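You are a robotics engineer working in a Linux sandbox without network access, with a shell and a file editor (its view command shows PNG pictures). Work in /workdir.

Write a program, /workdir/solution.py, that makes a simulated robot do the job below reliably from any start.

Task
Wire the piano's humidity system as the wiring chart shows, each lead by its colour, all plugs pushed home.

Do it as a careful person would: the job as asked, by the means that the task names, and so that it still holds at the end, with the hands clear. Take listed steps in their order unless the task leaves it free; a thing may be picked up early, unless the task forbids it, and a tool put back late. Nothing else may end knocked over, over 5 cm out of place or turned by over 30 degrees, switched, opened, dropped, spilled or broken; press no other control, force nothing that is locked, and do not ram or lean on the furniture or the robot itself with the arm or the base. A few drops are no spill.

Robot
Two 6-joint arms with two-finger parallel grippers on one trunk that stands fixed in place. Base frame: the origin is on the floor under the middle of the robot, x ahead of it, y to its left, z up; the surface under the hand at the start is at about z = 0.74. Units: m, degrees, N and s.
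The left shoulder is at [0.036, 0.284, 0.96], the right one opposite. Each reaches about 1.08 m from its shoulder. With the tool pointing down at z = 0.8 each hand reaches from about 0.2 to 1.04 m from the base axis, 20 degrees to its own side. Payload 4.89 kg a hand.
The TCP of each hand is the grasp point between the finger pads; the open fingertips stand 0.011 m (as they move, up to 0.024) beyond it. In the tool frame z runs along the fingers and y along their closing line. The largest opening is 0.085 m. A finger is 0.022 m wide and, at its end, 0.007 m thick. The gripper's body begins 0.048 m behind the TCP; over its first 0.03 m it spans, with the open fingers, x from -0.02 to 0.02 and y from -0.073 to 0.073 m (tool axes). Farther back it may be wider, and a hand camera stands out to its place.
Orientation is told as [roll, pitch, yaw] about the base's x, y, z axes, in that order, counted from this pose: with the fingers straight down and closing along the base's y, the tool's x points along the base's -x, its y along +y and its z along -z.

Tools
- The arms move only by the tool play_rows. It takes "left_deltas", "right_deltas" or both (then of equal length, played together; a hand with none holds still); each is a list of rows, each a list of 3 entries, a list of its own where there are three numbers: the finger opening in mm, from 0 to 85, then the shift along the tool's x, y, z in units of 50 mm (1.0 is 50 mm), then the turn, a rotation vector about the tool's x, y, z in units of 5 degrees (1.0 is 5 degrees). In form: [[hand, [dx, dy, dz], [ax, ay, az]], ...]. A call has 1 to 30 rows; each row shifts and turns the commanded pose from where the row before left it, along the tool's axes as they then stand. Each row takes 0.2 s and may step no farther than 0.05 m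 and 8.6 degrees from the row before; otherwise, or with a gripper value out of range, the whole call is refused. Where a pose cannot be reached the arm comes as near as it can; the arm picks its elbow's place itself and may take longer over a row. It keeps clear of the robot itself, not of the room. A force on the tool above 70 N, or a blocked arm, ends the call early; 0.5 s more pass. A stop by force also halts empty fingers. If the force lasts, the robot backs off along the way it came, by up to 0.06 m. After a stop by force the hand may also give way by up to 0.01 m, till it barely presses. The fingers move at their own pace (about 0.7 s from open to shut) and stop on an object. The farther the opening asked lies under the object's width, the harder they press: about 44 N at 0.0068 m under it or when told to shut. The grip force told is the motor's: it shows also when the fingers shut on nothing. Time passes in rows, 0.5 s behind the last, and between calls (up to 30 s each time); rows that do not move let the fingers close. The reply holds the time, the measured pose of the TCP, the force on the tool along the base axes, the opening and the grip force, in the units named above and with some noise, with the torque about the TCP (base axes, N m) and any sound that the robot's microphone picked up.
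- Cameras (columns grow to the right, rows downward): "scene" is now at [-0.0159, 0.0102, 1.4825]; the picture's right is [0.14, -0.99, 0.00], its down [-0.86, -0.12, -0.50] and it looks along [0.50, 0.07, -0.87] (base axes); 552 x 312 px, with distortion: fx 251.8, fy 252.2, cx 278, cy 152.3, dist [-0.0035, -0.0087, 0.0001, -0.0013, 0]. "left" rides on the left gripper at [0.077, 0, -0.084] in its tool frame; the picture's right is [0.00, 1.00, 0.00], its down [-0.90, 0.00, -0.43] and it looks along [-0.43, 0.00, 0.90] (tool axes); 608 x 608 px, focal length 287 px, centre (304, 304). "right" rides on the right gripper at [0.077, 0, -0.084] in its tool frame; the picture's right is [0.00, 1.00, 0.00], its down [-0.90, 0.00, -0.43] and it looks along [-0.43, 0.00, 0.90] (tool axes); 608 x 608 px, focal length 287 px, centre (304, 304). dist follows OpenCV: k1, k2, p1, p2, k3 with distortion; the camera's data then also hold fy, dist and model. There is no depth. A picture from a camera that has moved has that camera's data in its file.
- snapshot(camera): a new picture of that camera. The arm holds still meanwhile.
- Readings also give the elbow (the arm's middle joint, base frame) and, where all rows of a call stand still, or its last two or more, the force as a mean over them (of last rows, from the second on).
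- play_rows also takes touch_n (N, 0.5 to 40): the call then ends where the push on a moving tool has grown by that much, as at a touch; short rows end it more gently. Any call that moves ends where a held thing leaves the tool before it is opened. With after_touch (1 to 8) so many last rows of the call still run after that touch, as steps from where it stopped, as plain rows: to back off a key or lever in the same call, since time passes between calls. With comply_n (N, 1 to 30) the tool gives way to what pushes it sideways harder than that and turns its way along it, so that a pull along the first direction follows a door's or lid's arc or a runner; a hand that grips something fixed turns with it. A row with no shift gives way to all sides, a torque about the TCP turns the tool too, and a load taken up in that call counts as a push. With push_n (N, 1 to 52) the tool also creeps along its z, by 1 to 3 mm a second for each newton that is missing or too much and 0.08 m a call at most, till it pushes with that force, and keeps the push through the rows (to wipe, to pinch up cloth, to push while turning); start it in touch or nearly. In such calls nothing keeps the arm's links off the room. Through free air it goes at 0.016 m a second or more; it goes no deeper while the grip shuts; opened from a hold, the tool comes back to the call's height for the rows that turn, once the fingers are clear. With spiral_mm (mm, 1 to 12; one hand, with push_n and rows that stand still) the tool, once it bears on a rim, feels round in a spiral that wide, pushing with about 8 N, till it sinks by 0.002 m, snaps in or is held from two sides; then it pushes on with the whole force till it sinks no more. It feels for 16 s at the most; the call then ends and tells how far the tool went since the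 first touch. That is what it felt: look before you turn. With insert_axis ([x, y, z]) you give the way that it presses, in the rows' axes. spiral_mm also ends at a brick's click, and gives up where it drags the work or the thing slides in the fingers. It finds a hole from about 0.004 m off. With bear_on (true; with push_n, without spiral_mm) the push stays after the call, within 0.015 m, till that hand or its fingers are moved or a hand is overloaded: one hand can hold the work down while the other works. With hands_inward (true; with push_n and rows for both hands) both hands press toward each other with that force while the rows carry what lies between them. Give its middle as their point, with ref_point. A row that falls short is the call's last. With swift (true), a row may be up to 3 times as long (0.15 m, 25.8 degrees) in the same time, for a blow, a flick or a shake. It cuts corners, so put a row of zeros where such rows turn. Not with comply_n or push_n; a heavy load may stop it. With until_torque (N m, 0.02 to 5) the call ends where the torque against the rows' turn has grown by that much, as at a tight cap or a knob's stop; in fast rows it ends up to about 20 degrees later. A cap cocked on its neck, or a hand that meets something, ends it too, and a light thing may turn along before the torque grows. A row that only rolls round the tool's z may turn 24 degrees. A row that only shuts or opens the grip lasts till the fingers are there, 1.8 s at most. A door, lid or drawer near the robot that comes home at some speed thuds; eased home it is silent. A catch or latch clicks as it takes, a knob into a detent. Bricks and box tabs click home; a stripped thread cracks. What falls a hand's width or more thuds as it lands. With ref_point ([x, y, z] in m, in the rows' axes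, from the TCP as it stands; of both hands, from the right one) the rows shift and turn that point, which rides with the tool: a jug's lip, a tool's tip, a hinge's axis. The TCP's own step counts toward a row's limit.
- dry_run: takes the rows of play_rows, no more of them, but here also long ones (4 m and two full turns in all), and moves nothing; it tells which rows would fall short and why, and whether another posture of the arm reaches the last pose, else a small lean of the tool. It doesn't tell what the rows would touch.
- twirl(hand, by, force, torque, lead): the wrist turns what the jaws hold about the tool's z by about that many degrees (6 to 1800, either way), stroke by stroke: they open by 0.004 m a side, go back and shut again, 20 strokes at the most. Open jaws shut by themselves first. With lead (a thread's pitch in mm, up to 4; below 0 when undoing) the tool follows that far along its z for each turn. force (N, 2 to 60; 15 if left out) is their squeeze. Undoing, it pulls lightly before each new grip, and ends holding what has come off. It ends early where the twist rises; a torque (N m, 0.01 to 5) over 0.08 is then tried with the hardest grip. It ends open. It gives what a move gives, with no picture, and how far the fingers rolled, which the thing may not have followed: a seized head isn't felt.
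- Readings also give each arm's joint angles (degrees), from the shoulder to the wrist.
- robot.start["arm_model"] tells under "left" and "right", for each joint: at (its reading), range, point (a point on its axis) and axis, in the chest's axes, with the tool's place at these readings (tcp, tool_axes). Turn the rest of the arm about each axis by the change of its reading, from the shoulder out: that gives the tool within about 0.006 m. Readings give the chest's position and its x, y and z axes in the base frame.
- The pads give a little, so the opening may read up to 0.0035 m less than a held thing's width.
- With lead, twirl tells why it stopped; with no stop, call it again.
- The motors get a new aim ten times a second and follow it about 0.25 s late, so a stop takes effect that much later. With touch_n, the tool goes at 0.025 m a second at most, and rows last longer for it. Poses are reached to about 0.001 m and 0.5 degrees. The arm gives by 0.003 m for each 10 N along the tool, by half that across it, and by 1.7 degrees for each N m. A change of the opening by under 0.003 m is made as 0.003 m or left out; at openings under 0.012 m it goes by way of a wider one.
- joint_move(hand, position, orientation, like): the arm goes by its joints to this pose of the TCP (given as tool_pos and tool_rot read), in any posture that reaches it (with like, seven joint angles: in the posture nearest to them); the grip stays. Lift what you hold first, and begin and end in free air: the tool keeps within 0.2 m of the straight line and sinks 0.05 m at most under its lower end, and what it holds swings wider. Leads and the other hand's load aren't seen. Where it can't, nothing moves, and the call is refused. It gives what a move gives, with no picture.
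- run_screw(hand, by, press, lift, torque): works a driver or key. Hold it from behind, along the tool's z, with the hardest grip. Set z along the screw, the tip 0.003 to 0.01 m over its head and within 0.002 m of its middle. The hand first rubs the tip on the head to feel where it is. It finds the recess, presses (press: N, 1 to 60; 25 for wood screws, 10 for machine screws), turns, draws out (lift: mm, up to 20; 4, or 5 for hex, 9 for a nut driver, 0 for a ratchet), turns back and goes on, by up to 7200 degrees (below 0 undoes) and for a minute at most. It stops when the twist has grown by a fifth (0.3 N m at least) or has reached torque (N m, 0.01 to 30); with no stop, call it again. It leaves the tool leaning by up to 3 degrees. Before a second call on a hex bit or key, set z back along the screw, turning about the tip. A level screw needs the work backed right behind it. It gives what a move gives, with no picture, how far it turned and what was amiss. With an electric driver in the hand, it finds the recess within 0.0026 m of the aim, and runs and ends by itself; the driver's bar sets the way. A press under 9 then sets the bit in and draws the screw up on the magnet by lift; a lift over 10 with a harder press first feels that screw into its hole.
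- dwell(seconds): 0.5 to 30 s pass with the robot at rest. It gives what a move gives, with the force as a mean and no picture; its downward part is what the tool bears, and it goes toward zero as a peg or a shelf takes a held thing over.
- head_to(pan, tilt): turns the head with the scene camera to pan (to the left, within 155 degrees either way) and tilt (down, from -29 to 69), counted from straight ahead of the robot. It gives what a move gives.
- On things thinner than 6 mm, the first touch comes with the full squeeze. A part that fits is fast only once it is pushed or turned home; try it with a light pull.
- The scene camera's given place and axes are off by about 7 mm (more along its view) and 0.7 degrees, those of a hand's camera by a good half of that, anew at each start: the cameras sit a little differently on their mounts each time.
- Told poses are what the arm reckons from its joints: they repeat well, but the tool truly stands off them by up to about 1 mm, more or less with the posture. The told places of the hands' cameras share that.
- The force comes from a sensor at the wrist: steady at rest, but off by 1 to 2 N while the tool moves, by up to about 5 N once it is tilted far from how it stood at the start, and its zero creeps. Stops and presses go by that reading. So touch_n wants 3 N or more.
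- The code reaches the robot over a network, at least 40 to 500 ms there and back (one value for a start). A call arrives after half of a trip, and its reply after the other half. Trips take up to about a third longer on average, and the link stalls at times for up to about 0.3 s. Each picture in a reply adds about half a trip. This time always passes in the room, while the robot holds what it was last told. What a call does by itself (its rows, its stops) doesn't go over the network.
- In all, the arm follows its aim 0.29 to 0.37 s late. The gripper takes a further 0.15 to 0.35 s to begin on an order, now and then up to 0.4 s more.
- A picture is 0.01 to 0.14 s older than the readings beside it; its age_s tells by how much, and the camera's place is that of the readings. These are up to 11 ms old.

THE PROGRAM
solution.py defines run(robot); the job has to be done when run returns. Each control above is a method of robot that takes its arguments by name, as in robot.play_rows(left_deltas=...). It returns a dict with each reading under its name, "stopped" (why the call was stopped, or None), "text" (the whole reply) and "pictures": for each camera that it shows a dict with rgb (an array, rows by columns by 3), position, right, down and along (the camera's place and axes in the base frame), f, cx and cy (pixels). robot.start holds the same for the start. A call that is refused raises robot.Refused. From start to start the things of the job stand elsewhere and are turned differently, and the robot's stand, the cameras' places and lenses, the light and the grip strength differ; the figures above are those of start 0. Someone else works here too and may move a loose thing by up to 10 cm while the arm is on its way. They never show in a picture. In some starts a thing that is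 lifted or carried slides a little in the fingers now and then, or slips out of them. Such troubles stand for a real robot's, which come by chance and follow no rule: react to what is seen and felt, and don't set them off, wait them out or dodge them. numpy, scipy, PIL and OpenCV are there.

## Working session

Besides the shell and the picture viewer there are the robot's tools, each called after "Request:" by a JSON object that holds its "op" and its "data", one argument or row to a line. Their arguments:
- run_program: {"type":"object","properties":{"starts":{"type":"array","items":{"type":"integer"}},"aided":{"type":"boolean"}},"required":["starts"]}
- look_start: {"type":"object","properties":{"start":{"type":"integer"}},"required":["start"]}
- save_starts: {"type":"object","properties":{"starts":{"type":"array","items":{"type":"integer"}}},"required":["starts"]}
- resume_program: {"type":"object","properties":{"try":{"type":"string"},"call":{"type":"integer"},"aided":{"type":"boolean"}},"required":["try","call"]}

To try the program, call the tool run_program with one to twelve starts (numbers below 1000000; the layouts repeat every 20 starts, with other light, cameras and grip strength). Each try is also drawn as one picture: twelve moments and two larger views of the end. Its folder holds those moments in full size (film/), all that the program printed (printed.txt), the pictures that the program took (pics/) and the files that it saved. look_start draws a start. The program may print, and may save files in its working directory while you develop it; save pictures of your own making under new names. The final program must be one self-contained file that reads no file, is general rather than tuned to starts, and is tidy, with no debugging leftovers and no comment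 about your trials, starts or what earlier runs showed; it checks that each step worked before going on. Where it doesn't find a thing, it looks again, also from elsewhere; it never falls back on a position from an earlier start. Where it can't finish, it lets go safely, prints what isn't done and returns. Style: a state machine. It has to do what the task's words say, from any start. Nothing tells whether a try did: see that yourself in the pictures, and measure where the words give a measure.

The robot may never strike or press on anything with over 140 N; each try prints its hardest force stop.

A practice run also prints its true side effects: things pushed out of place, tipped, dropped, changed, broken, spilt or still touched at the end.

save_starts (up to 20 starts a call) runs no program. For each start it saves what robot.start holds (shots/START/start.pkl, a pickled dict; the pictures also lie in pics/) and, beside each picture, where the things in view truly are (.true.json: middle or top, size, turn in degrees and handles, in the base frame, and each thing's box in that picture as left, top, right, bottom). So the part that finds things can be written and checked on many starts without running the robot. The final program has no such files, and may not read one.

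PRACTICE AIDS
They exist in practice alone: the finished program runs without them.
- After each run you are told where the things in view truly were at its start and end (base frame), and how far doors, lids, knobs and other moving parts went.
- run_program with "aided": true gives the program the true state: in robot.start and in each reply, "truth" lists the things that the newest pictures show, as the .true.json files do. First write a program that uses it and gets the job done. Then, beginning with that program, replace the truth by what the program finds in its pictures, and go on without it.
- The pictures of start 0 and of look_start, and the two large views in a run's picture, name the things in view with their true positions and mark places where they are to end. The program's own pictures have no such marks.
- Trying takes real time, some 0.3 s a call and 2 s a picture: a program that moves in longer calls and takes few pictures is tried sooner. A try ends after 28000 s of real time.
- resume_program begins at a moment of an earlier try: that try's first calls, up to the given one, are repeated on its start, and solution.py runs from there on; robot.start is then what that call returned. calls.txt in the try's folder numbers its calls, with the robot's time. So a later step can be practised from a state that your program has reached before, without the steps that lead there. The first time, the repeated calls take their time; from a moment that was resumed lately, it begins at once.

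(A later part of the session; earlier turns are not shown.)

View /workdir/runs/017_start36/film.png

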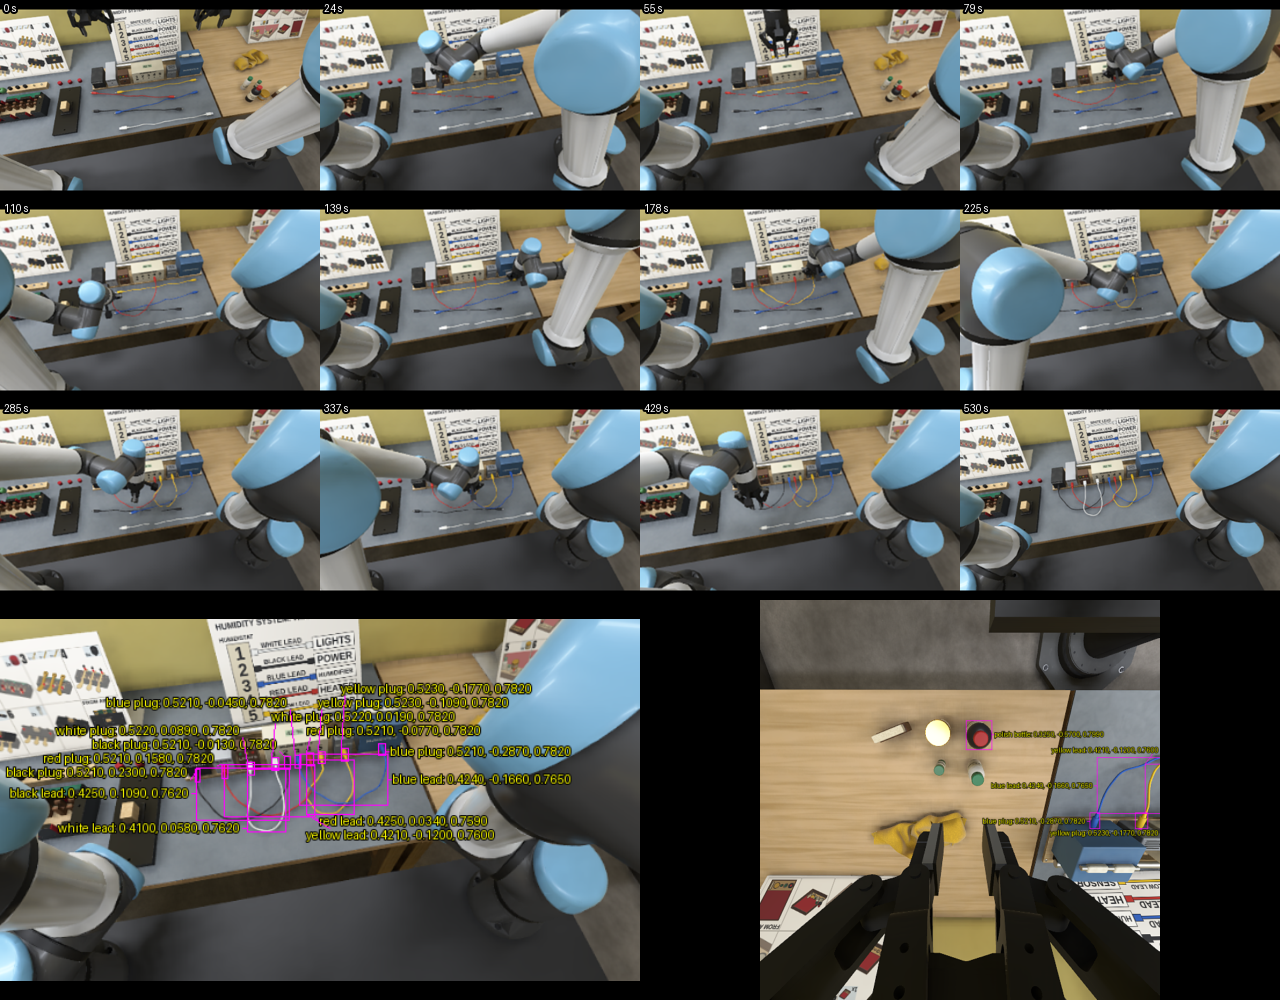

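```bash
cd /workdir && cat dev/build.sh && wc -l dev/parts/*.py && cat dev/parts/00_head.py dev/parts/10_geom.py dev/parts/15_robot.py
```

```text
#!/bin/bash
cd /workdir; cat dev/parts/*.py > dev/lib.py
if [ -n "$1" ]; then cat dev/lib.py "$1" > solution.py; else cp dev/lib.py solution.py; fi
   53 dev/parts/00_head.py
  113 dev/parts/10_geom.py
  131 dev/parts/15_robot.py
   48 dev/parts/20_board.py
  125 dev/parts/25_calib.py
  129 dev/parts/30_leads.py
   94 dev/parts/35_fit.py
   64 dev/parts/40_plan.py
  119 dev/parts/45_grasp.py
  347 dev/parts/50_job.py
 1223 total
"""Wire the piano's humidity system: five coloured leads, ten plugs, each pushed home."""
import math
import re
from collections import Counter
from dataclasses import dataclass, replace
from enum import Enum
from functools import lru_cache
from itertools import combinations, islice, product

import cv2
import numpy as np
from scipy.optimize import least_squares
from scipy.spatial.transform import Rotation

# ---------------------------------------------------------------- the job's things (metres)
TABLE_Z = 0.74

# The wiring chart: colour of the lead -> (humidistat socket, device).
CHART = {
    "white": ("1", "LIGHTS"),
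    "black": ("2", "POWER"),
    "blue": ("3", "HUMIDIFIER"),
    "red": ("4", "HEATER"),
    "yellow": ("5", "SENSOR"),
}
COLOUR_OF = {name: colour for colour, names in CHART.items() for name in names}

# The board's frame has its origin on the table under socket 3; x points into the boxes.
SOCKET_Z = 0.042
SOCKET_Y = {"POWER": 0.275, "HEATER": 0.203, "LIGHTS": 0.134, "1": 0.064, "2": 0.032, "3": 0.0,
            "4": -0.032, "5": -0.064, "SENSOR": -0.132, "HUMIDIFIER": -0.2418}
BOXES = (  # right side, left side, top, rough colour of the front
    (0.245, 0.305, 0.075, (30, 30, 30)),
    (0.176, 0.231, 0.073, (125, 125, 130)),
    (0.107, 0.161, 0.099, (75, 50, 40)),
    (-0.085, 0.085, 0.099, (150, 143, 125)),
    (-0.157, -0.107, 0.089, (85, 85, 88)),
    (-0.305, -0.175, 0.116, (45, 72, 100)),
)
PLINTH_TOP, PLINTH_LIP, PLINTH_HALF = 0.012, 0.008, 0.317
MAT_FRONT, MAT_RIGHT, MAT_LEFT = -0.275, -0.328, 0.374
NEIGHBOURS = (  # two corners each: the humidifier's rollers, the pedal box cover and its knob, the bottles
    ((0.03, -0.305, 0.0), (0.15, -0.175, 0.15)),
    ((-0.24, 0.382, 0.0), (0.035, 0.5, 0.02)),
    ((-0.15, 0.415, 0.0), (-0.055, 0.465, 0.056)),
    ((-0.26, -0.6, 0.0), (-0.08, -0.47, 0.125)),
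)

# A plug's frame has its origin in the middle of the body; x points along the pin.
PLUG_RADIUS, PLUG_HALF_LENGTH, SLEEVE_END = 0.007, 0.013, -0.025
PLUG_WIDTH = {"white": 0.016, "black": 0.014, "blue": 0.014, "red": 0.014, "yellow": 0.014}
PIN_LENGTH = {"white": 0.013, "black": 0.01, "blue": 0.01, "red": 0.01, "yellow": 0.014}
CORD_LENGTH = 0.385


# ---------------------------------------------------------------- geometry
UP = np.array([0.0, 0.0, 1.0])
FINGERS_DOWN = np.diag([-1.0, 1.0, -1.0])


def turn(roll=0.0, pitch=0.0, yaw=0.0):
    return Rotation.from_euler("xyz", [roll, pitch, yaw], degrees=True).as_matrix()


def unit(v):
    return v / np.linalg.norm(v, axis=-1, keepdims=True)


def wrap(degrees):
    return (degrees + 180.0) % 360.0 - 180.0


class Pose:
    """A frame: its origin p and its axes, the columns of R."""

    def __init__(self, p, R):
        self.p, self.R = np.array(p, float), np.array(R, float)

    def __matmul__(self, other):
        return Pose(self.out(other.p), self.R @ other.R)

    def out(self, points):
        return np.asarray(points, float) @ self.R.T + self.p

    def into(self, points):
        return (np.asarray(points, float) - self.p) @ self.R

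    def inverse(self):
        return Pose(-self.p @ self.R, self.R.T)

    def shifted(self, by):
        return Pose(self.p + by, self.R)

    def nudged(self, six):
        """Shifted along and turned about its own axes (m, rad)."""
        return self @ Pose(six[:3], Rotation.from_rotvec(six[3:6]).as_matrix())

    def angle_to(self, other):
        return math.degrees(Rotation.from_matrix(self.R.T @ other.R).magnitude())

    @property
    def yaw(self):
        return math.degrees(math.atan2(self.R[1, 0], self.R[0, 0]))


def tool_pose(p, tilt=0.0, yaw=0.0):
    """The fingers point down and, by tilt, ahead; the hand's camera looks along yaw."""
    return Pose(p, turn(0.0, -tilt, yaw) @ FINGERS_DOWN)


def fingertip_z(opening):
    """How far the fingertips stand beyond the TCP; they swing on a link of 57.5 mm."""
    return 0.011 - 0.044 + math.sqrt(0.0575 ** 2 - (opening / 2 - 0.0055) ** 2)


class Picture:
    """A picture and the camera's frame (x right, y down, z along the view)."""

    def __init__(self, data):
        self.rgb = np.asarray(data["rgb"], np.float32)
        axes = np.stack([data["right"], data["down"], data["along"]], axis=1)
        self.camera = Pose(data["position"], Rotation.from_matrix(axes).as_matrix())
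        self.focal = np.array([data["f"], data.get("fy", data["f"])])
        self.centre = np.array([data["cx"], data["cy"]]) - 0.5
        self.radial = data.get("dist", (0.0, 0.0))[:2]
        self.tool = None
        self.hidden = np.zeros(self.rgb.shape[:2], np.uint8)

    def project(self, points, camera=None):
        q = (camera or self.camera).into(points)
        xy = q[..., :2] / np.maximum(q[..., 2:], 1e-4)
        r2 = np.minimum((xy ** 2).sum(-1, keepdims=True), 3.0)
        return xy * (1 + self.radial[0] * r2 + self.radial[1] * r2 ** 2) * self.focal + self.centre

    def ray(self, pixel):
        xy = (np.asarray(pixel, float) - self.centre) / self.focal
        return np.concatenate([xy, np.ones_like(xy[..., :1])], -1) @ self.camera.R.T

    def hide(self, corners, camera=None):
        """Marks what lies within these corners, and two pixels round it, as not to be looked at."""
        pixels = np.clip(self.project(corners, camera), -3000, 3000).round().astype(np.int32)
        cv2.fillConvexPoly(self.hidden, cv2.convexHull(pixels), 1)
        cv2.polylines(self.hidden, [cv2.convexHull(pixels)], True, 1, thickness=4)

    def sample(self, points):
        """Colours at a grid of points in space, and which of them the picture shows."""
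        uv = self.project(points)
        return read_pixels(self.rgb, uv), read_pixels(self.hidden, uv, outside=1) == 0


def read_pixels(image, uv, outside=None):
    uv = np.clip(uv, -9999, 9999).astype(np.float32)
    if outside is None:
        return cv2.remap(image, uv, None, cv2.INTER_LINEAR, borderMode=cv2.BORDER_REPLICATE)
    return cv2.remap(image, uv, None, cv2.INTER_NEAREST, borderValue=outside)


def face_grid(ys, zs, x=0.0):
    y, z = np.meshgrid(ys, zs)
    return np.stack([np.full_like(y, x), y, z], -1)


def peak_offset(before, at, after):
    """Where a parabola through three samples has its top, relative to the middle one."""
    bend = before - 2 * at + after
    return np.clip(0.5 * (before - after) / np.where(bend < -1e-9, bend, -1e9), -0.5, 0.5)


# ---------------------------------------------------------------- the robot
SIDES = ("left", "right")
OUTWARD = {"left": 1.0, "right": -1.0}
CAMERA_MOUNT = Pose([0.0768, 0.0, -0.0846], turn(pitch=-25.5) @ turn(yaw=90))


def gripper_parts(opening):
    """The gripper as convex parts, each a set of corners in the tool frame."""
    gap, tip = opening / 2, fingertip_z(opening)
    pad = [(gap, tip), (gap + 0.0075, tip), (gap + 0.0075, tip - 0.038), (gap, tip - 0.038)]
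    back = [(gap + 0.007, tip - 0.004), (gap + 0.012, tip - 0.009), (gap + 0.016, tip - 0.04),
            (gap + 0.007, tip - 0.04)]
    links = [(gap + 0.002, tip - 0.04), (gap + 0.014, tip - 0.037), (gap + 0.031, tip - 0.047),
             (0.065 + 0.1 * opening, -0.06), (0.067 + 0.07 * opening, -0.1), (0.006, -0.1), (0.006, -0.07)]
    parts = [[(x, side * y, z) for y, z in outline for x in (-half, half)]
             for outline, half in ((pad, 0.011), (back, 0.008), (links, 0.0195)) for side in (1, -1)]
    parts.append([(0.038 * math.cos(a), 0.038 * math.sin(a), z)
                  for a in np.arange(12) * math.pi / 6 for z in (-0.062, -0.1)])
    return [np.array(part) for part in parts]


def waypoints(poses, step, swing):
    """The path cut into steps of at most that many metres and degrees, its start included."""
    points = [poses[0]]
    for a, b in zip(poses, poses[1:]):
        spin = Rotation.from_matrix(a.R.T @ b.R).as_rotvec()
        count = max(1, math.ceil(np.linalg.norm(b.p - a.p) / step), math.ceil(a.angle_to(b) / swing))
        points += [Pose(a.p + (b.p - a.p) * share, a.R @ Rotation.from_rotvec(spin * share).as_matrix())
                   for share in np.arange(1, count + 1) / count]
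    return points


class Hand:
    """One arm. Its poses and pictures are told in its working frame: the base's, later the board's."""

    def __init__(self, rig, side):
        self.rig, self.side = rig, side
        self.frame = Pose(np.zeros(3), np.eye(3))
        self.mount = CAMERA_MOUNT
        self.bias = np.zeros(3)
        self.opening = 0.085
        self.aim = self.pose

    def read(self, name):
        return self.rig.reading[f"{self.side}_{name}"]

    @property
    def pose(self):
        return self.frame.inverse() @ Pose(self.read("tool_pos") + self.bias,
                                           turn(*self.read("tool_rot")) @ FINGERS_DOWN)

    @property
    def force(self):
        return self.read("contact_force") @ self.frame.R

    @property
    def width(self):
        return self.read("width")

    @property
    def home(self):
        return self.frame.inverse() @ tool_pose([0.36, OUTWARD[self.side] * 0.6, 1.08])

    def work_in(self, frame):
        self.aim, self.frame = frame.inverse() @ self.frame @ self.aim, frame

    def rows(self, points):
        steps = [a.inverse() @ b for a, b in zip(points, points[1:])]
        return {self.side + "_deltas": [
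            [self.opening * 1000, (step.p / 0.05).tolist(),
             (Rotation.from_matrix(step.R).as_rotvec(degrees=True) / 5).tolist()] for step in steps]}

    def reaches(self, *path):
        rows = self.rows(waypoints([self.aim, *path], 0.25, 40.0))
        return "fall short" not in self.rig.robot.dry_run(**rows)["text"]

    def move(self, *path, **options):
        return self.rig.move({self: path}, **options)

    def hold_still(self, count=1, **options):
        return self.rig.play(**self.rows([self.aim] * (count + 1)), **options)

    def grip(self, opening):
        self.opening = opening
        self.hold_still()

    def look(self):
        """Takes a picture; further moves count from where that picture puts the tool."""
        picture = Picture(self.rig.robot.snapshot(camera=self.side)["pictures"][self.side])
        tool = picture.camera @ CAMERA_MOUNT.inverse()
        self.bias = tool.p - self.read("tool_pos")
        picture.tool = self.aim = self.frame.inverse() @ tool
        picture.camera = picture.tool @ self.mount
        for part in gripper_parts(self.width):
            picture.hide(part, self.mount)
        return picture


class Rig:
    """Both arms, the newest reading and the sounds that were heard."""

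    def __init__(self, robot):
        self.robot, self.reading, self.sounds = robot, robot.start, Counter()
        self.hands = {side: Hand(self, side) for side in SIDES}

    def play(self, **arguments):
        self.reading = self.robot.play_rows(**arguments)
        for line in self.reading["text"].splitlines():
            if line.startswith("heard"):
                self.sounds.update(re.findall(r"\w+", line))
        return self.reading

    def move(self, paths, step=0.045, swing=8.0, **options):
        """Moves hands along their paths together. True if all of them got there."""
        points = {hand: waypoints([hand.aim, *path], step, swing) for hand, path in paths.items()}
        length = max(map(len, points.values())) + 1
        for first in range(0, length - 1, 30):
            rows = {}
            for hand, own in points.items():
                batch = (own + own[-1:] * (length - len(own)))[first:first + 31]
                rows.update(hand.rows(batch))
                hand.aim = batch[-1]
            stopped = self.play(**rows, **options)["stopped"]
            if stopped or any(np.linalg.norm(hand.pose.p - hand.aim.p) > 0.012 or hand.pose.angle_to(hand.aim) > 4
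                              for hand in paths):
                for hand in paths:
                    hand.aim = hand.pose
                return False
        return True
```

```bash
cd /workdir && cat dev/parts/20_board.py dev/parts/25_calib.py
```

```text
# ---------------------------------------------------------------- finding the board
def board_front(ys, zs):
    """A rough painting of the board's front; NaN where the background shows."""
    grid = face_grid(ys, zs)
    y, z = grid[..., 1], grid[..., 2]
    paint = np.full(grid.shape, np.nan, np.float32)
    paint[z < -0.006] = (105, 110, 115)
    paint[(z >= -0.006) & (z < PLINTH_TOP) & (abs(y) < PLINTH_HALF)] = (135, 105, 70)
    for right, left, top, colour in BOXES:
        across = (y > right) & (y < left)
        paint[across & (z >= PLINTH_TOP) & (z < top)] = colour
    return paint


def colour_features(rgb):
    log = np.log(np.maximum(rgb, 0) + 12.0)
    return np.stack([log.mean(-1), 2.5 * (log[..., 0] - log[..., 2])], -1)


def find_board(picture, xs, yaws, y_range, step=0.004):
    """Slide the painted front over the picture. Returns the best board frame and its match."""
    zs = np.arange(-0.03, 0.116, step)
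    half = int(0.33 / step)
    paint = board_front(np.arange(-half, half + 1) * step, zs)
    known = (~np.isnan(paint[..., 0])).astype(np.float32)
    model = colour_features(np.nan_to_num(paint)) * known[..., None]
    model = ((model - model.sum((0, 1)) / known.sum()) * known[..., None]).astype(np.float32)
    ys = np.arange(y_range[0] - half * step, y_range[1] + (half + 1) * step, step)
    best, match = None, -1.0
    for yaw in yaws:
        for x in xs:
            frame = Pose([x, 0.0, TABLE_Z], turn(yaw=yaw))
            rgb, seen = picture.sample(frame.out(face_grid(ys, zs)))
            if seen.mean() < 0.1:
                continue
            seen_features = colour_features(rgb).astype(np.float32)
            seen_features[~seen] = seen_features[seen].mean(0)
            overlap = cv2.matchTemplate(seen_features, model, cv2.TM_CCORR)[0]
            spread = cv2.matchTemplate((seen_features ** 2).sum(-1), known, cv2.TM_CCORR)[0]
            for channel in cv2.split(seen_features):
                spread -= cv2.matchTemplate(channel, known, cv2.TM_CCORR)[0] ** 2 / known.sum()
            score = overlap / np.sqrt(np.maximum(spread, 1.0) * (model ** 2).sum())
            k = int(score.argmax())
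            if score[k] > match:
                best, match = frame.shifted(frame.R[:, 1] * ys[k + half]), float(score[k])
    return best, match


def hole_outline(name, y, z):
    """Signed distance from the rim of a socket's hole."""
    if name in ("1", "LIGHTS"):
        return np.maximum(abs(y) - 0.0065, abs(z) - 0.0045)
    return np.hypot(y, z) - (0.0022 if name in ("5", "SENSOR") else 0.0032)


def rim_response(picture, board, name, reach, step=0.00025):
    """How well the socket's rim fits at each shift from its expected place on the front."""
    near = np.arange(-32, 33) * step
    distance = hole_outline(name, *np.meshgrid(near, near[8:-8])) / 0.0005
    kernel = distance * np.exp(-distance ** 2 / 2)
    kernel = np.where(kernel > 0, kernel / kernel[kernel > 0].sum(), kernel / -kernel[kernel < 0].sum())
    count = round(reach / step)
    wide = np.arange(-32 - count, 33 + count) * step
    rgb, seen = picture.sample(board.out(face_grid(wide + SOCKET_Y[name], wide[8:-8] + SOCKET_Z)))
    kernel = kernel.astype(np.float32)
    response = cv2.matchTemplate(np.log(rgb.mean(-1) + 15), kernel, cv2.TM_CCORR)
    covered = cv2.matchTemplate((~seen).astype(np.float32), abs(kernel), cv2.TM_CCORR) > 0.02
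    return np.where(covered, 0.0, response), (np.arange(2 * count + 1) - count) * step


def find_socket(picture, board, name, reach=0.003):
    """The socket's middle in the board's frame as this picture shows it, or None."""
    response, shifts = rim_response(picture, board, name, reach)
    i, j = np.unravel_index(response.argmax(), response.shape)
    if response[i, j] < 0.06 or min(i, j) < 1 or max(i, j) > len(shifts) - 2:
        return None
    if (response[i - 1:i + 2, j - 1:j + 2] == 0).any():
        return None
    step = shifts[1] - shifts[0]
    return np.array([0.0, SOCKET_Y[name] + shifts[j] + step * peak_offset(*response[i, j - 1:j + 2]),
                     SOCKET_Z + shifts[i] + step * peak_offset(*response[i - 1:i + 2, j])])


def socket_pixels(picture, board, reach):
    """Where the sockets are in a picture; the humidistat's row is found first, as a whole."""
    responses = [rim_response(picture, board, name, reach) for name in "12345"]
    total, shifts = sum(np.sqrt(np.maximum(r, 0)) for r, _ in responses), responses[0][1]
    i, j = np.unravel_index(total.argmax(), total.shape)
    board = board.nudged([0, shifts[j], shifts[i], 0, 0, 0])
    found = {name: find_socket(picture, board, name) for name in SOCKET_Y}
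    return {name: picture.project(board.out(at)) for name, at in found.items() if at is not None}


# ---------------------------------------------------------------- where a hand's camera sits
def edge_offsets(image, pixels, normals, reach):
    """For each pixel, how far along its normal the image rises most steeply, and how steeply."""
    offsets = np.arange(-reach, reach + 0.01, 0.5)
    tangents = normals[:, ::-1] * (1, -1)
    lines = pixels[:, None] + normals[:, None] * offsets[None, :, None]
    profile = sum(read_pixels(image, lines + side * tangents[:, None]) for side in (-1, 0, 1)) / 3
    slope = cv2.GaussianBlur(np.gradient(profile, axis=1) * 2, (5, 1), 1.0)
    k, rows = slope[:, 1:-1].argmax(1) + 1, np.arange(len(pixels))
    fine = peak_offset(slope[rows, k - 1], slope[rows, k], slope[rows, k + 1])
    return offsets[k] + 0.5 * fine, slope[rows, k]


def pad_outline(side, opening):
    """Points on the far and the lower edge of a finger pad, and the way that those edges run."""
    y, tip = side * (opening / 2 + 0.0002), fingertip_z(opening)
    far = [(-0.011, y, tip - back) for back in np.linspace(0.006, 0.033, 18)]
    low = [(x, y, tip) for x in np.linspace(-0.006, 0.007, 12)]
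    return np.array(far + low), np.array([(0, 0, side)] * len(far) + [(side, 0, 0)] * len(low), float)


def image_normals(picture, points, tangents, camera=None):
    pixels = picture.project(points, camera)
    along = unit(picture.project(points + 1e-4 * tangents, camera) - pixels)
    return pixels, along[:, ::-1] * (1, -1)


def pad_edges(pictures, mount, opening):
    """Edge points of both pads; in the mean of several views only the gripper stays sharp."""
    grey = np.log(np.mean([p.rgb for p in pictures], axis=(0, 3)) + 25).astype(np.float32)
    soft = cv2.GaussianBlur(grey, (0, 0), 1.0)
    shifts = np.stack(np.meshgrid(np.arange(-36, 37), np.arange(-36, 37)), -1).reshape(-1, 1, 2)
    found = []
    for side in (1, -1):
        points, tangents = pad_outline(side, opening)
        pixels, normals = image_normals(pictures[0], points, tangents, mount)
        rise = read_pixels(soft, pixels + shifts + 1.5 * normals) - read_pixels(soft, pixels + shifts - 1.5 * normals)
        pixels = pixels + shifts[np.tanh(rise / 0.5).sum(1).argmax()]
        offsets, _ = edge_offsets(grey, pixels, normals, 3.0)
        found.append((points, pixels + offsets[:, None] * normals, normals))
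    return [np.concatenate(part) for part in zip(*found)]


def fit_mount(pictures, opening, board=None, sightings=()):
    """The camera's place on the hand from the pads, and with sockets in sight the board's too.

    Returns the mount, the board and the median misfit in pixels."""
    points, pixels, normals = pad_edges(pictures, CAMERA_MOUNT, opening)

    def unpack(x):
        return CAMERA_MOUNT.nudged(x[:6]), board and board.nudged([*x[6:9], 0, 0, x[9]])

    def misfits(x):
        mount, frame = unpack(x)
        pads = ((pictures[0].project(points, mount) - pixels) * normals).sum(1)
        holes = [picture.project(frame.out([0, SOCKET_Y[name], SOCKET_Z]), picture.tool @ mount) - pixel
                 for picture, found in zip(pictures, sightings) for name, pixel in found.items()]
        return pads, np.ravel(holes)

    def residuals(x):
        pads, holes = misfits(x)
        return np.concatenate([pads / 0.25, holes / 0.3, x[:3] / 0.005, x[3:6] / 0.01, x[6:] / 0.1])

    x = least_squares(residuals, np.zeros(10), loss="soft_l1", x_scale=0.001).x
    return (*unpack(x), max(np.median(abs(m)) for m in misfits(x) if len(m)))


def calibrate(pictures, opening, board):
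    """Mount and board from a hand's views of the board's front, or None if they don't agree."""
    mount, _, _ = fit_mount(pictures, opening)
    for reach, fewest in ((0.016, 5), (0.016, 10), (0.004, 16)):
        for picture in pictures:
            picture.camera = picture.tool @ mount
        sightings = [socket_pixels(picture, board, reach) for picture in pictures]
        if sum(map(len, sightings)) < fewest:
            return None
        mount, board, misfit = fit_mount(pictures, opening, board, sightings)
    return (mount, board) if misfit < 0.4 else None
```

```bash
cd /workdir && cat dev/parts/30_leads.py dev/parts/35_fit.py dev/parts/40_plan.py
```

```text
# ---------------------------------------------------------------- seeing the leads from above
COLOURS = tuple(CHART)
CELL = 0.001


def ramp(value, low, high):
    return np.clip((value - low) / (high - low), 0.0, 1.0)


def likeness(rgb, table, brightness):
    """How much each pixel looks like each lead, 0 to 1, beside a table of that colour and brightness."""
    red, green, blue = np.moveaxis(np.log((rgb + 8) / (table + 8)), -1, 0)
    light = np.log((rgb.mean(-1) + 8) / (brightness + 8))
    grey = 1 - ramp(np.maximum(abs(red - blue - 0.1), abs(red - green)), 0.3, 0.45)
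    headroom = math.log(263 / (table.mean() + 8))
    bright, golden = min(0.36, 0.7 * headroom), min(0.46, headroom) + 0.45
    return {
        "red": ramp(red - green, 0.35, 0.6),
        "yellow": ramp(green - blue, 0.45 * golden, 0.7 * golden) * (1 - ramp(red - green, 0.45, 0.7)),
        "blue": ramp(blue - red, 0.35, 0.65),
        "white": ramp(light, 0.5 * bright, bright) * grey,
        "black": ramp(-light, 0.35, 0.6) * grey,
    }


class TopView:
    """A picture redrawn on the level of the lying plugs, a millimetre a cell, without the seated plugs."""

    def __init__(self, picture, filled):
        self.eye = picture.camera.p
        self.origin = np.array([MAT_FRONT, MAT_RIGHT - 0.1])
        x, y = np.meshgrid(np.arange(self.origin[0], -PLINTH_LIP, CELL), np.arange(self.origin[1], MAT_LEFT, CELL),
                           indexing="ij")
        self.points = np.stack([x, y, np.full_like(x, PLUG_RADIUS)], -1)
        rgb, self.seen = picture.sample(self.points)
        mat = self.seen & (y > MAT_RIGHT)
        table = np.median(rgb[mat], axis=0) if mat.any() else np.full(3, 110.0)
        grey = np.where(self.seen, rgb.mean(-1), table.mean()).astype(np.uint8)
        brightness = cv2.medianBlur(grey, 61).astype(np.float32)
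        self.sleeves = [(COLOUR_OF[name], self.behind(seated(name).out([-0.037, 0, 0]))) for name in filled]
        for name in filled:
            corners = seated(name).out(list(product((-0.024, 0.013), (-0.009, 0.009), (-0.005, 0.005))))
            cells = (self.behind(corners)[:, :2] - self.origin) / CELL
            outline = cv2.convexHull(cells[:, ::-1].round().astype(np.int32))
            self.seen &= cv2.fillConvexPoly(np.ones(x.shape, np.uint8), outline, 0) > 0
        self.like = {colour: (layer * self.seen).astype(np.float32)
                     for colour, layer in likeness(rgb, table, brightness).items()}

    def behind(self, points):
        """Where raised points show on this view's level."""
        rays = points - self.eye
        return self.eye + rays * (PLUG_RADIUS - self.eye[2]) / rays[..., 2:]

    def at(self, layer, points):
        """A layer's values under points in space."""
        cells = (np.asarray(points)[..., :2] - self.origin) / CELL
        flat = read_pixels(np.asarray(layer, np.float32), cells.reshape(1, -1, 2)[..., ::-1], outside=0)
        return flat.reshape(cells.shape[:-1])

    def zone(self, plug, *strips):
        """The cells in strips along a plug's axis, each given by its back, its front and half its width."""
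        along, across, _ = np.moveaxis(level(plug).into(self.points), -1, 0)
        return np.any([(along > back) & (along < front) & (abs(across) < half) for back, front, half in strips], axis=0)


@lru_cache(maxsize=None)
def plug_stencil(front, yaw):
    """Weights round a lying plug: body and cord count for it; the same colour beside and ahead, against."""
    x, y = np.mgrid[-50:51, -50:51].astype(np.float32)
    cos, sin = math.cos(math.radians(yaw)), math.sin(math.radians(yaw))
    along, across = x * cos + y * sin, abs(y * cos - x * sin)
    stencil = np.zeros_like(x)
    for x0, x1, y0, y1, weight in ((-12, 12, 0, 6, 0.75), (-32, -14, 0, 2, 0.25), (-13, 13, 10, 13, -0.5),
                                   (-30, -17, 5.5, 9, -0.3), (front, front + 14, 0, 6, -0.5)):
        zone = (along >= x0) & (along <= x1) & (across >= y0) & (across <= y1)
        stencil += zone * np.float32(weight / zone.sum())
    return stencil


def find_plugs(view, colour):
    """Lying plugs of one colour: (score, pose), best first."""
    layer = view.like[colour]
    thick = cv2.blur(layer, (9, 9)) - 0.6 * cv2.blur(layer, (45, 45))
    found = []
    for _ in range(12):
        i, j = np.unravel_index(thick.argmax(), thick.shape)
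        if thick[i, j] < 0.5:
            break
        thick[max(i - 16, 0):i + 17, max(j - 16, 0):j + 17] = 0
        patch = np.pad(layer, 70)[i:i + 141, j:j + 141]
        scores = np.array([cv2.matchTemplate(patch, plug_stencil(28 if colour == "white" else 16, yaw), cv2.TM_CCORR)
                           for yaw in range(0, 360, 6)])
        k, a, b = np.unravel_index(scores.argmax(), scores.shape)
        place = view.origin + CELL * np.array([i + a - 20, j + b - 20])
        found.append((float(scores.max()), Pose([*place, PLUG_RADIUS], turn(yaw=6 * k))))
    distinct, taken = [], [place for own, place in view.sleeves if own == colour]
    for score, pose in sorted(found, key=lambda item: -item[0]):
        if score > 0.5 and all(np.linalg.norm(pose.p - place) > 0.014 for place in taken):
            distinct.append((score, pose))
            taken.append(pose.p)
    return distinct


def trace_cord(view, colour, start, length):
    """Follows a cord backward from a pose on it, under other cords too. Poses where it shows, facing the start."""
    layer = np.maximum(view.like[colour], 0.35 * np.max(list(view.like.values()), axis=0))
    bends, ahead = np.arange(-42, 43, 6), np.linspace(0.003, 0.016, 14)[:, None]
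    trace = [start]
    while len(trace) * 0.005 < length:
        turned = [trace[-1] @ Pose(np.zeros(3), turn(yaw=bend)) for bend in bends]
        scores = view.at(layer, [pose.p - ahead * pose.R[:, 0] for pose in turned]).mean(1)
        scores = cv2.blur(scores[None], (3, 1))[0] - 0.001 * abs(bends)
        if scores.max() < 0.2:
            break
        trace.append(turned[scores.argmax()].nudged([-0.005, 0, 0, 0, 0, 0]))
    return [pose for pose in trace[1:] if view.at(view.like[colour], pose.p) > 0.5]


def cord_ends(view, colour):
    """Where a cord is last seen, followed from its seated plug or else both ways from where it shows best.
    Told as the poses of plugs lying there."""
    starts = [Pose(place, np.eye(3)) for own, place in view.sleeves if own == colour]
    if not starts:
        place = view.points.reshape(-1, 3)[cv2.blur(view.like[colour], (41, 5)).argmax()]
        starts = [Pose(place, turn(yaw=yaw)) for yaw in (90, -90)]
    traces = [trace_cord(view, colour, start, CORD_LENGTH) for start in starts]
    return [trace[-1] @ Pose([SLEEVE_END, 0, 0], turn(yaw=180)) for trace in traces if len(trace) > 20]


# ---------------------------------------------------------------- a plug's pose in space
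CONTRAST = {"white": (0.35, 0.35, 0.3), "black": (-0.5, -0.5, -0.5), "blue": (-0.7, 0.0, 0.7),
            "red": (0.6, -0.6, 0.0), "yellow": (0.35, 0.35, -0.7)}


@lru_cache(maxsize=None)
def plug_parts(colour):
    """Body, sleeve, the first bit of cord and the pin, as convex sets of corners in the plug's frame."""
    def tube(*sections):
        return np.array([(x, r * math.cos(a), r * math.sin(a))
                         for x, r in sections for a in np.arange(20) * math.pi / 10])

    def box(back, front, y, z):
        return np.array(list(product((back, front), (-y, y), (-z, z))))

    half, tip = PLUG_HALF_LENGTH, PLUG_HALF_LENGTH + PIN_LENGTH[colour]
    if colour == "white":
        faces = np.array([0.0131, 0.00785, 0.0066]) - 0.0013 * (1 - np.eye(3))
        body, pin = np.concatenate([box(-x, x, y, z) for x, y, z in faces]), box(half, tip, 0.0065, 0.0045)
    else:
        body = tube((-half, 0.0059), (0.0009 - half, 0.00675), (half - 0.0009, 0.00675), (half, 0.0059))
        pin = tube((half, 0.002), (tip, 0.002))
    return body, tube((-half, 0.0044), (SLEEVE_END, 0.00265)), tube((SLEEVE_END, 0.003), (-0.035, 0.003)), pin


def plug_outline(picture, plug, colour):
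    """Points of the plug, in its frame, on the outline of body and sleeve; and the way inward in the picture."""
    parts = plug_parts(colour)
    corners = [picture.project(plug.out(part)).astype(np.float32) for part in parts]
    hulls = [cv2.convexHull(own, returnPoints=False)[:, 0] for own in corners]
    points, normals = [], []
    for k in (0, 1):
        others = [corners[n][hulls[n]] for n in range(4) if n != k and (n < 3 or colour == "white")]
        for a, b in zip(hulls[k], np.roll(hulls[k], -1)):
            edge = corners[k][b] - corners[k][a]
            count = max(1, round(np.linalg.norm(edge) / 2))
            for share in (np.arange(count) + 0.5) / count:
                pixel = (corners[k][a] + share * edge).tolist()
                if all(cv2.pointPolygonTest(other, pixel, True) < -1.0 for other in others):
                    points.append(parts[k][a] + share * (parts[k][b] - parts[k][a]))
                    normals.append(unit(edge)[::-1] * (-1, 1))
    return np.reshape(points, (-1, 3)), np.reshape(normals, (-1, 2))


def plug_edges(picture, plug, colour, reach):
    """The outline's visible points, the edges found near them, their normals and which edges are clear."""
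    points, normals = plug_outline(picture, plug, colour)
    pixels = picture.project(plug.out(points))
    shown = read_pixels(picture.hidden, pixels[None], outside=1)[0] == 0
    points, normals, pixels = points[shown], normals[shown], pixels[shown]
    if len(points) < 8:
        return np.zeros((0, 3)), np.zeros((0, 2)), np.zeros((0, 2)), np.zeros(0, bool)
    image = picture.rgb @ np.array(CONTRAST[colour], np.float32)
    offsets, slopes = edge_offsets(image, pixels, normals, reach)
    clear = (slopes > 0.035 * np.median(picture.rgb[picture.hidden == 0][::50])) & (abs(offsets) < reach - 0.6)
    return points, pixels + offsets[:, None] * normals, normals, clear


def fit_plug(pictures, colour, guess, spread, reaches=(7.0, 4.0, 2.5)):
    """Fits the plug's outline to pictures. The spread tells how far it may be from the guess
    (along, across, up in m; pitch, yaw in degrees). Returns its pose and the share of the outline
    that fits, in the picture where that is least."""
    sigma = np.array([*spread[:3], *np.radians(spread[3:])])

    def pose(x):
        x = x * sigma
        return guess.nudged([*x[:3], 0.0, *x[3:]])

    def misfits(x, edges):
        return [((picture.project(pose(x).out(points)) - pixels) * normals).sum(1)
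                for picture, (points, pixels, normals, _) in zip(pictures, edges)]

    def residuals(x, edges):
        off = np.concatenate([misfit[edge[3]] for misfit, edge in zip(misfits(x, edges), edges)])
        return np.concatenate([0.7 * np.sign(off) * np.sqrt(np.log1p(off ** 2)), x])

    x = np.zeros(5)
    for reach in reaches:
        edges = [plug_edges(picture, pose(x), colour, reach) for picture in pictures]
        x = least_squares(residuals, x, args=(edges,), max_nfev=20).x
    fitting = [(abs(misfit) < 1.3) & edge[3] for misfit, edge in zip(misfits(x, edges), edges)]
    return pose(x), min(float(own.mean()) if len(own) else 0.0 for own in fitting)


def plug_in_socket(pictures, name):
    """The pose of the plug that sticks in this socket, home or not; None if there is none."""
    if name == "POWER":  # black before black: the lettering would pass for the plug's front edge
        for picture in pictures:
            picture.hide(face_grid(BOXES[0][:2], (PLINTH_TOP, BOXES[0][2])).reshape(-1, 3))
    plug, fit = max((fit_plug(pictures, COLOUR_OF[name], seated(name, gap), (0.003, 0.001, 0.001, 4, 3))
                     for gap in (0.0, 0.005, 0.01)), key=lambda result: result[1])
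    return plug if fit > 0.5 else None


# ---------------------------------------------------------------- keeping clear
SAFE_Z = 0.135  # fingertips above this pass over everything near the board's front


@lru_cache(maxsize=None)
def gripper_cloud(opening):
    """Points all over the gripper, its camera and the wrist, in the tool frame."""
    camera = np.array(list(product((0.03, 0.1), (-0.025, 0.025), (-0.125, -0.075))))
    wrist = np.array([(0.045 * math.cos(a), 0.045 * math.sin(a), z)
                      for a in np.arange(8) * math.pi / 4 for z in (-0.1, -0.2)])
    shares = np.linspace(0, 1, 6)[:, None]
    return np.concatenate([a + (b - a) * shares for part in (*gripper_parts(opening), camera, wrist)
                           for a, b in combinations(part, 2)])


def obstacles(filled):
    """What stands on the table, with the plugs in these sockets: the low and the high corners of blocks."""
    blocks = [((0.0, right, 0.0), (0.15, left, top)) for right, left, top, _ in BOXES]
    blocks.append(((-PLINTH_LIP, -PLINTH_HALF, 0.0), (0.15, PLINTH_HALF, PLINTH_TOP)))
    blocks += [((-0.038, SOCKET_Y[name] - 0.008, 0.0), (0.0, SOCKET_Y[name] + 0.008, SOCKET_Z + PLUG_RADIUS))
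               for name in filled]
    return np.array(blocks + list(NEIGHBOURS)).swapaxes(0, 1)


def clearance(tool, opening, blocks):
    points = tool.out(gripper_cloud(opening))
    near = np.all((blocks[0] < points.max(0) + 0.02) & (blocks[1] > points.min(0) - 0.02), axis=1)
    points = points[points[:, 2] < 0.17, None]
    return np.maximum(blocks[0][near] - points, points - blocks[1][near]).max(-1).min(initial=0.02)


def lowest_point(tool, opening):
    return tool.out(np.concatenate(gripper_parts(opening)[:2]))[:, 2].min()


def tips_at(point, tilt, yaw, opening=0.014):
    """The tool pose that has the middle between the fingertips at this point."""
    return tool_pose(point, tilt, yaw).nudged([0, 0, -fingertip_z(opening), 0, 0, 0])


def camera_over(x, y, height, tilt=-12.0):
    """The tool pose that has the hand's camera at this place, looking nearly straight down."""
    tool = tool_pose([x, y, height], tilt)
    return tool.shifted(-tool.R @ CAMERA_MOUNT.p)


def tool_yaw(tool):
    return wrap(math.degrees(math.atan2(tool.R[1, 1], tool.R[0, 1])) - 90)


def level(pose):
    return Pose(pose.p, turn(yaw=pose.yaw))


def above(tool):
    """The pose straight over this one with the fingers at a safe height."""
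    return tool.shifted(max(0.0, SAFE_Z - lowest_point(tool, 0.026)) * UP)


def seated(name, gap=0.0):
    """The pose of a plug in line with a socket, with that gap between its body and the front."""
    return Pose([-PLUG_HALF_LENGTH - gap, SOCKET_Y[name], SOCKET_Z], np.eye(3))
```

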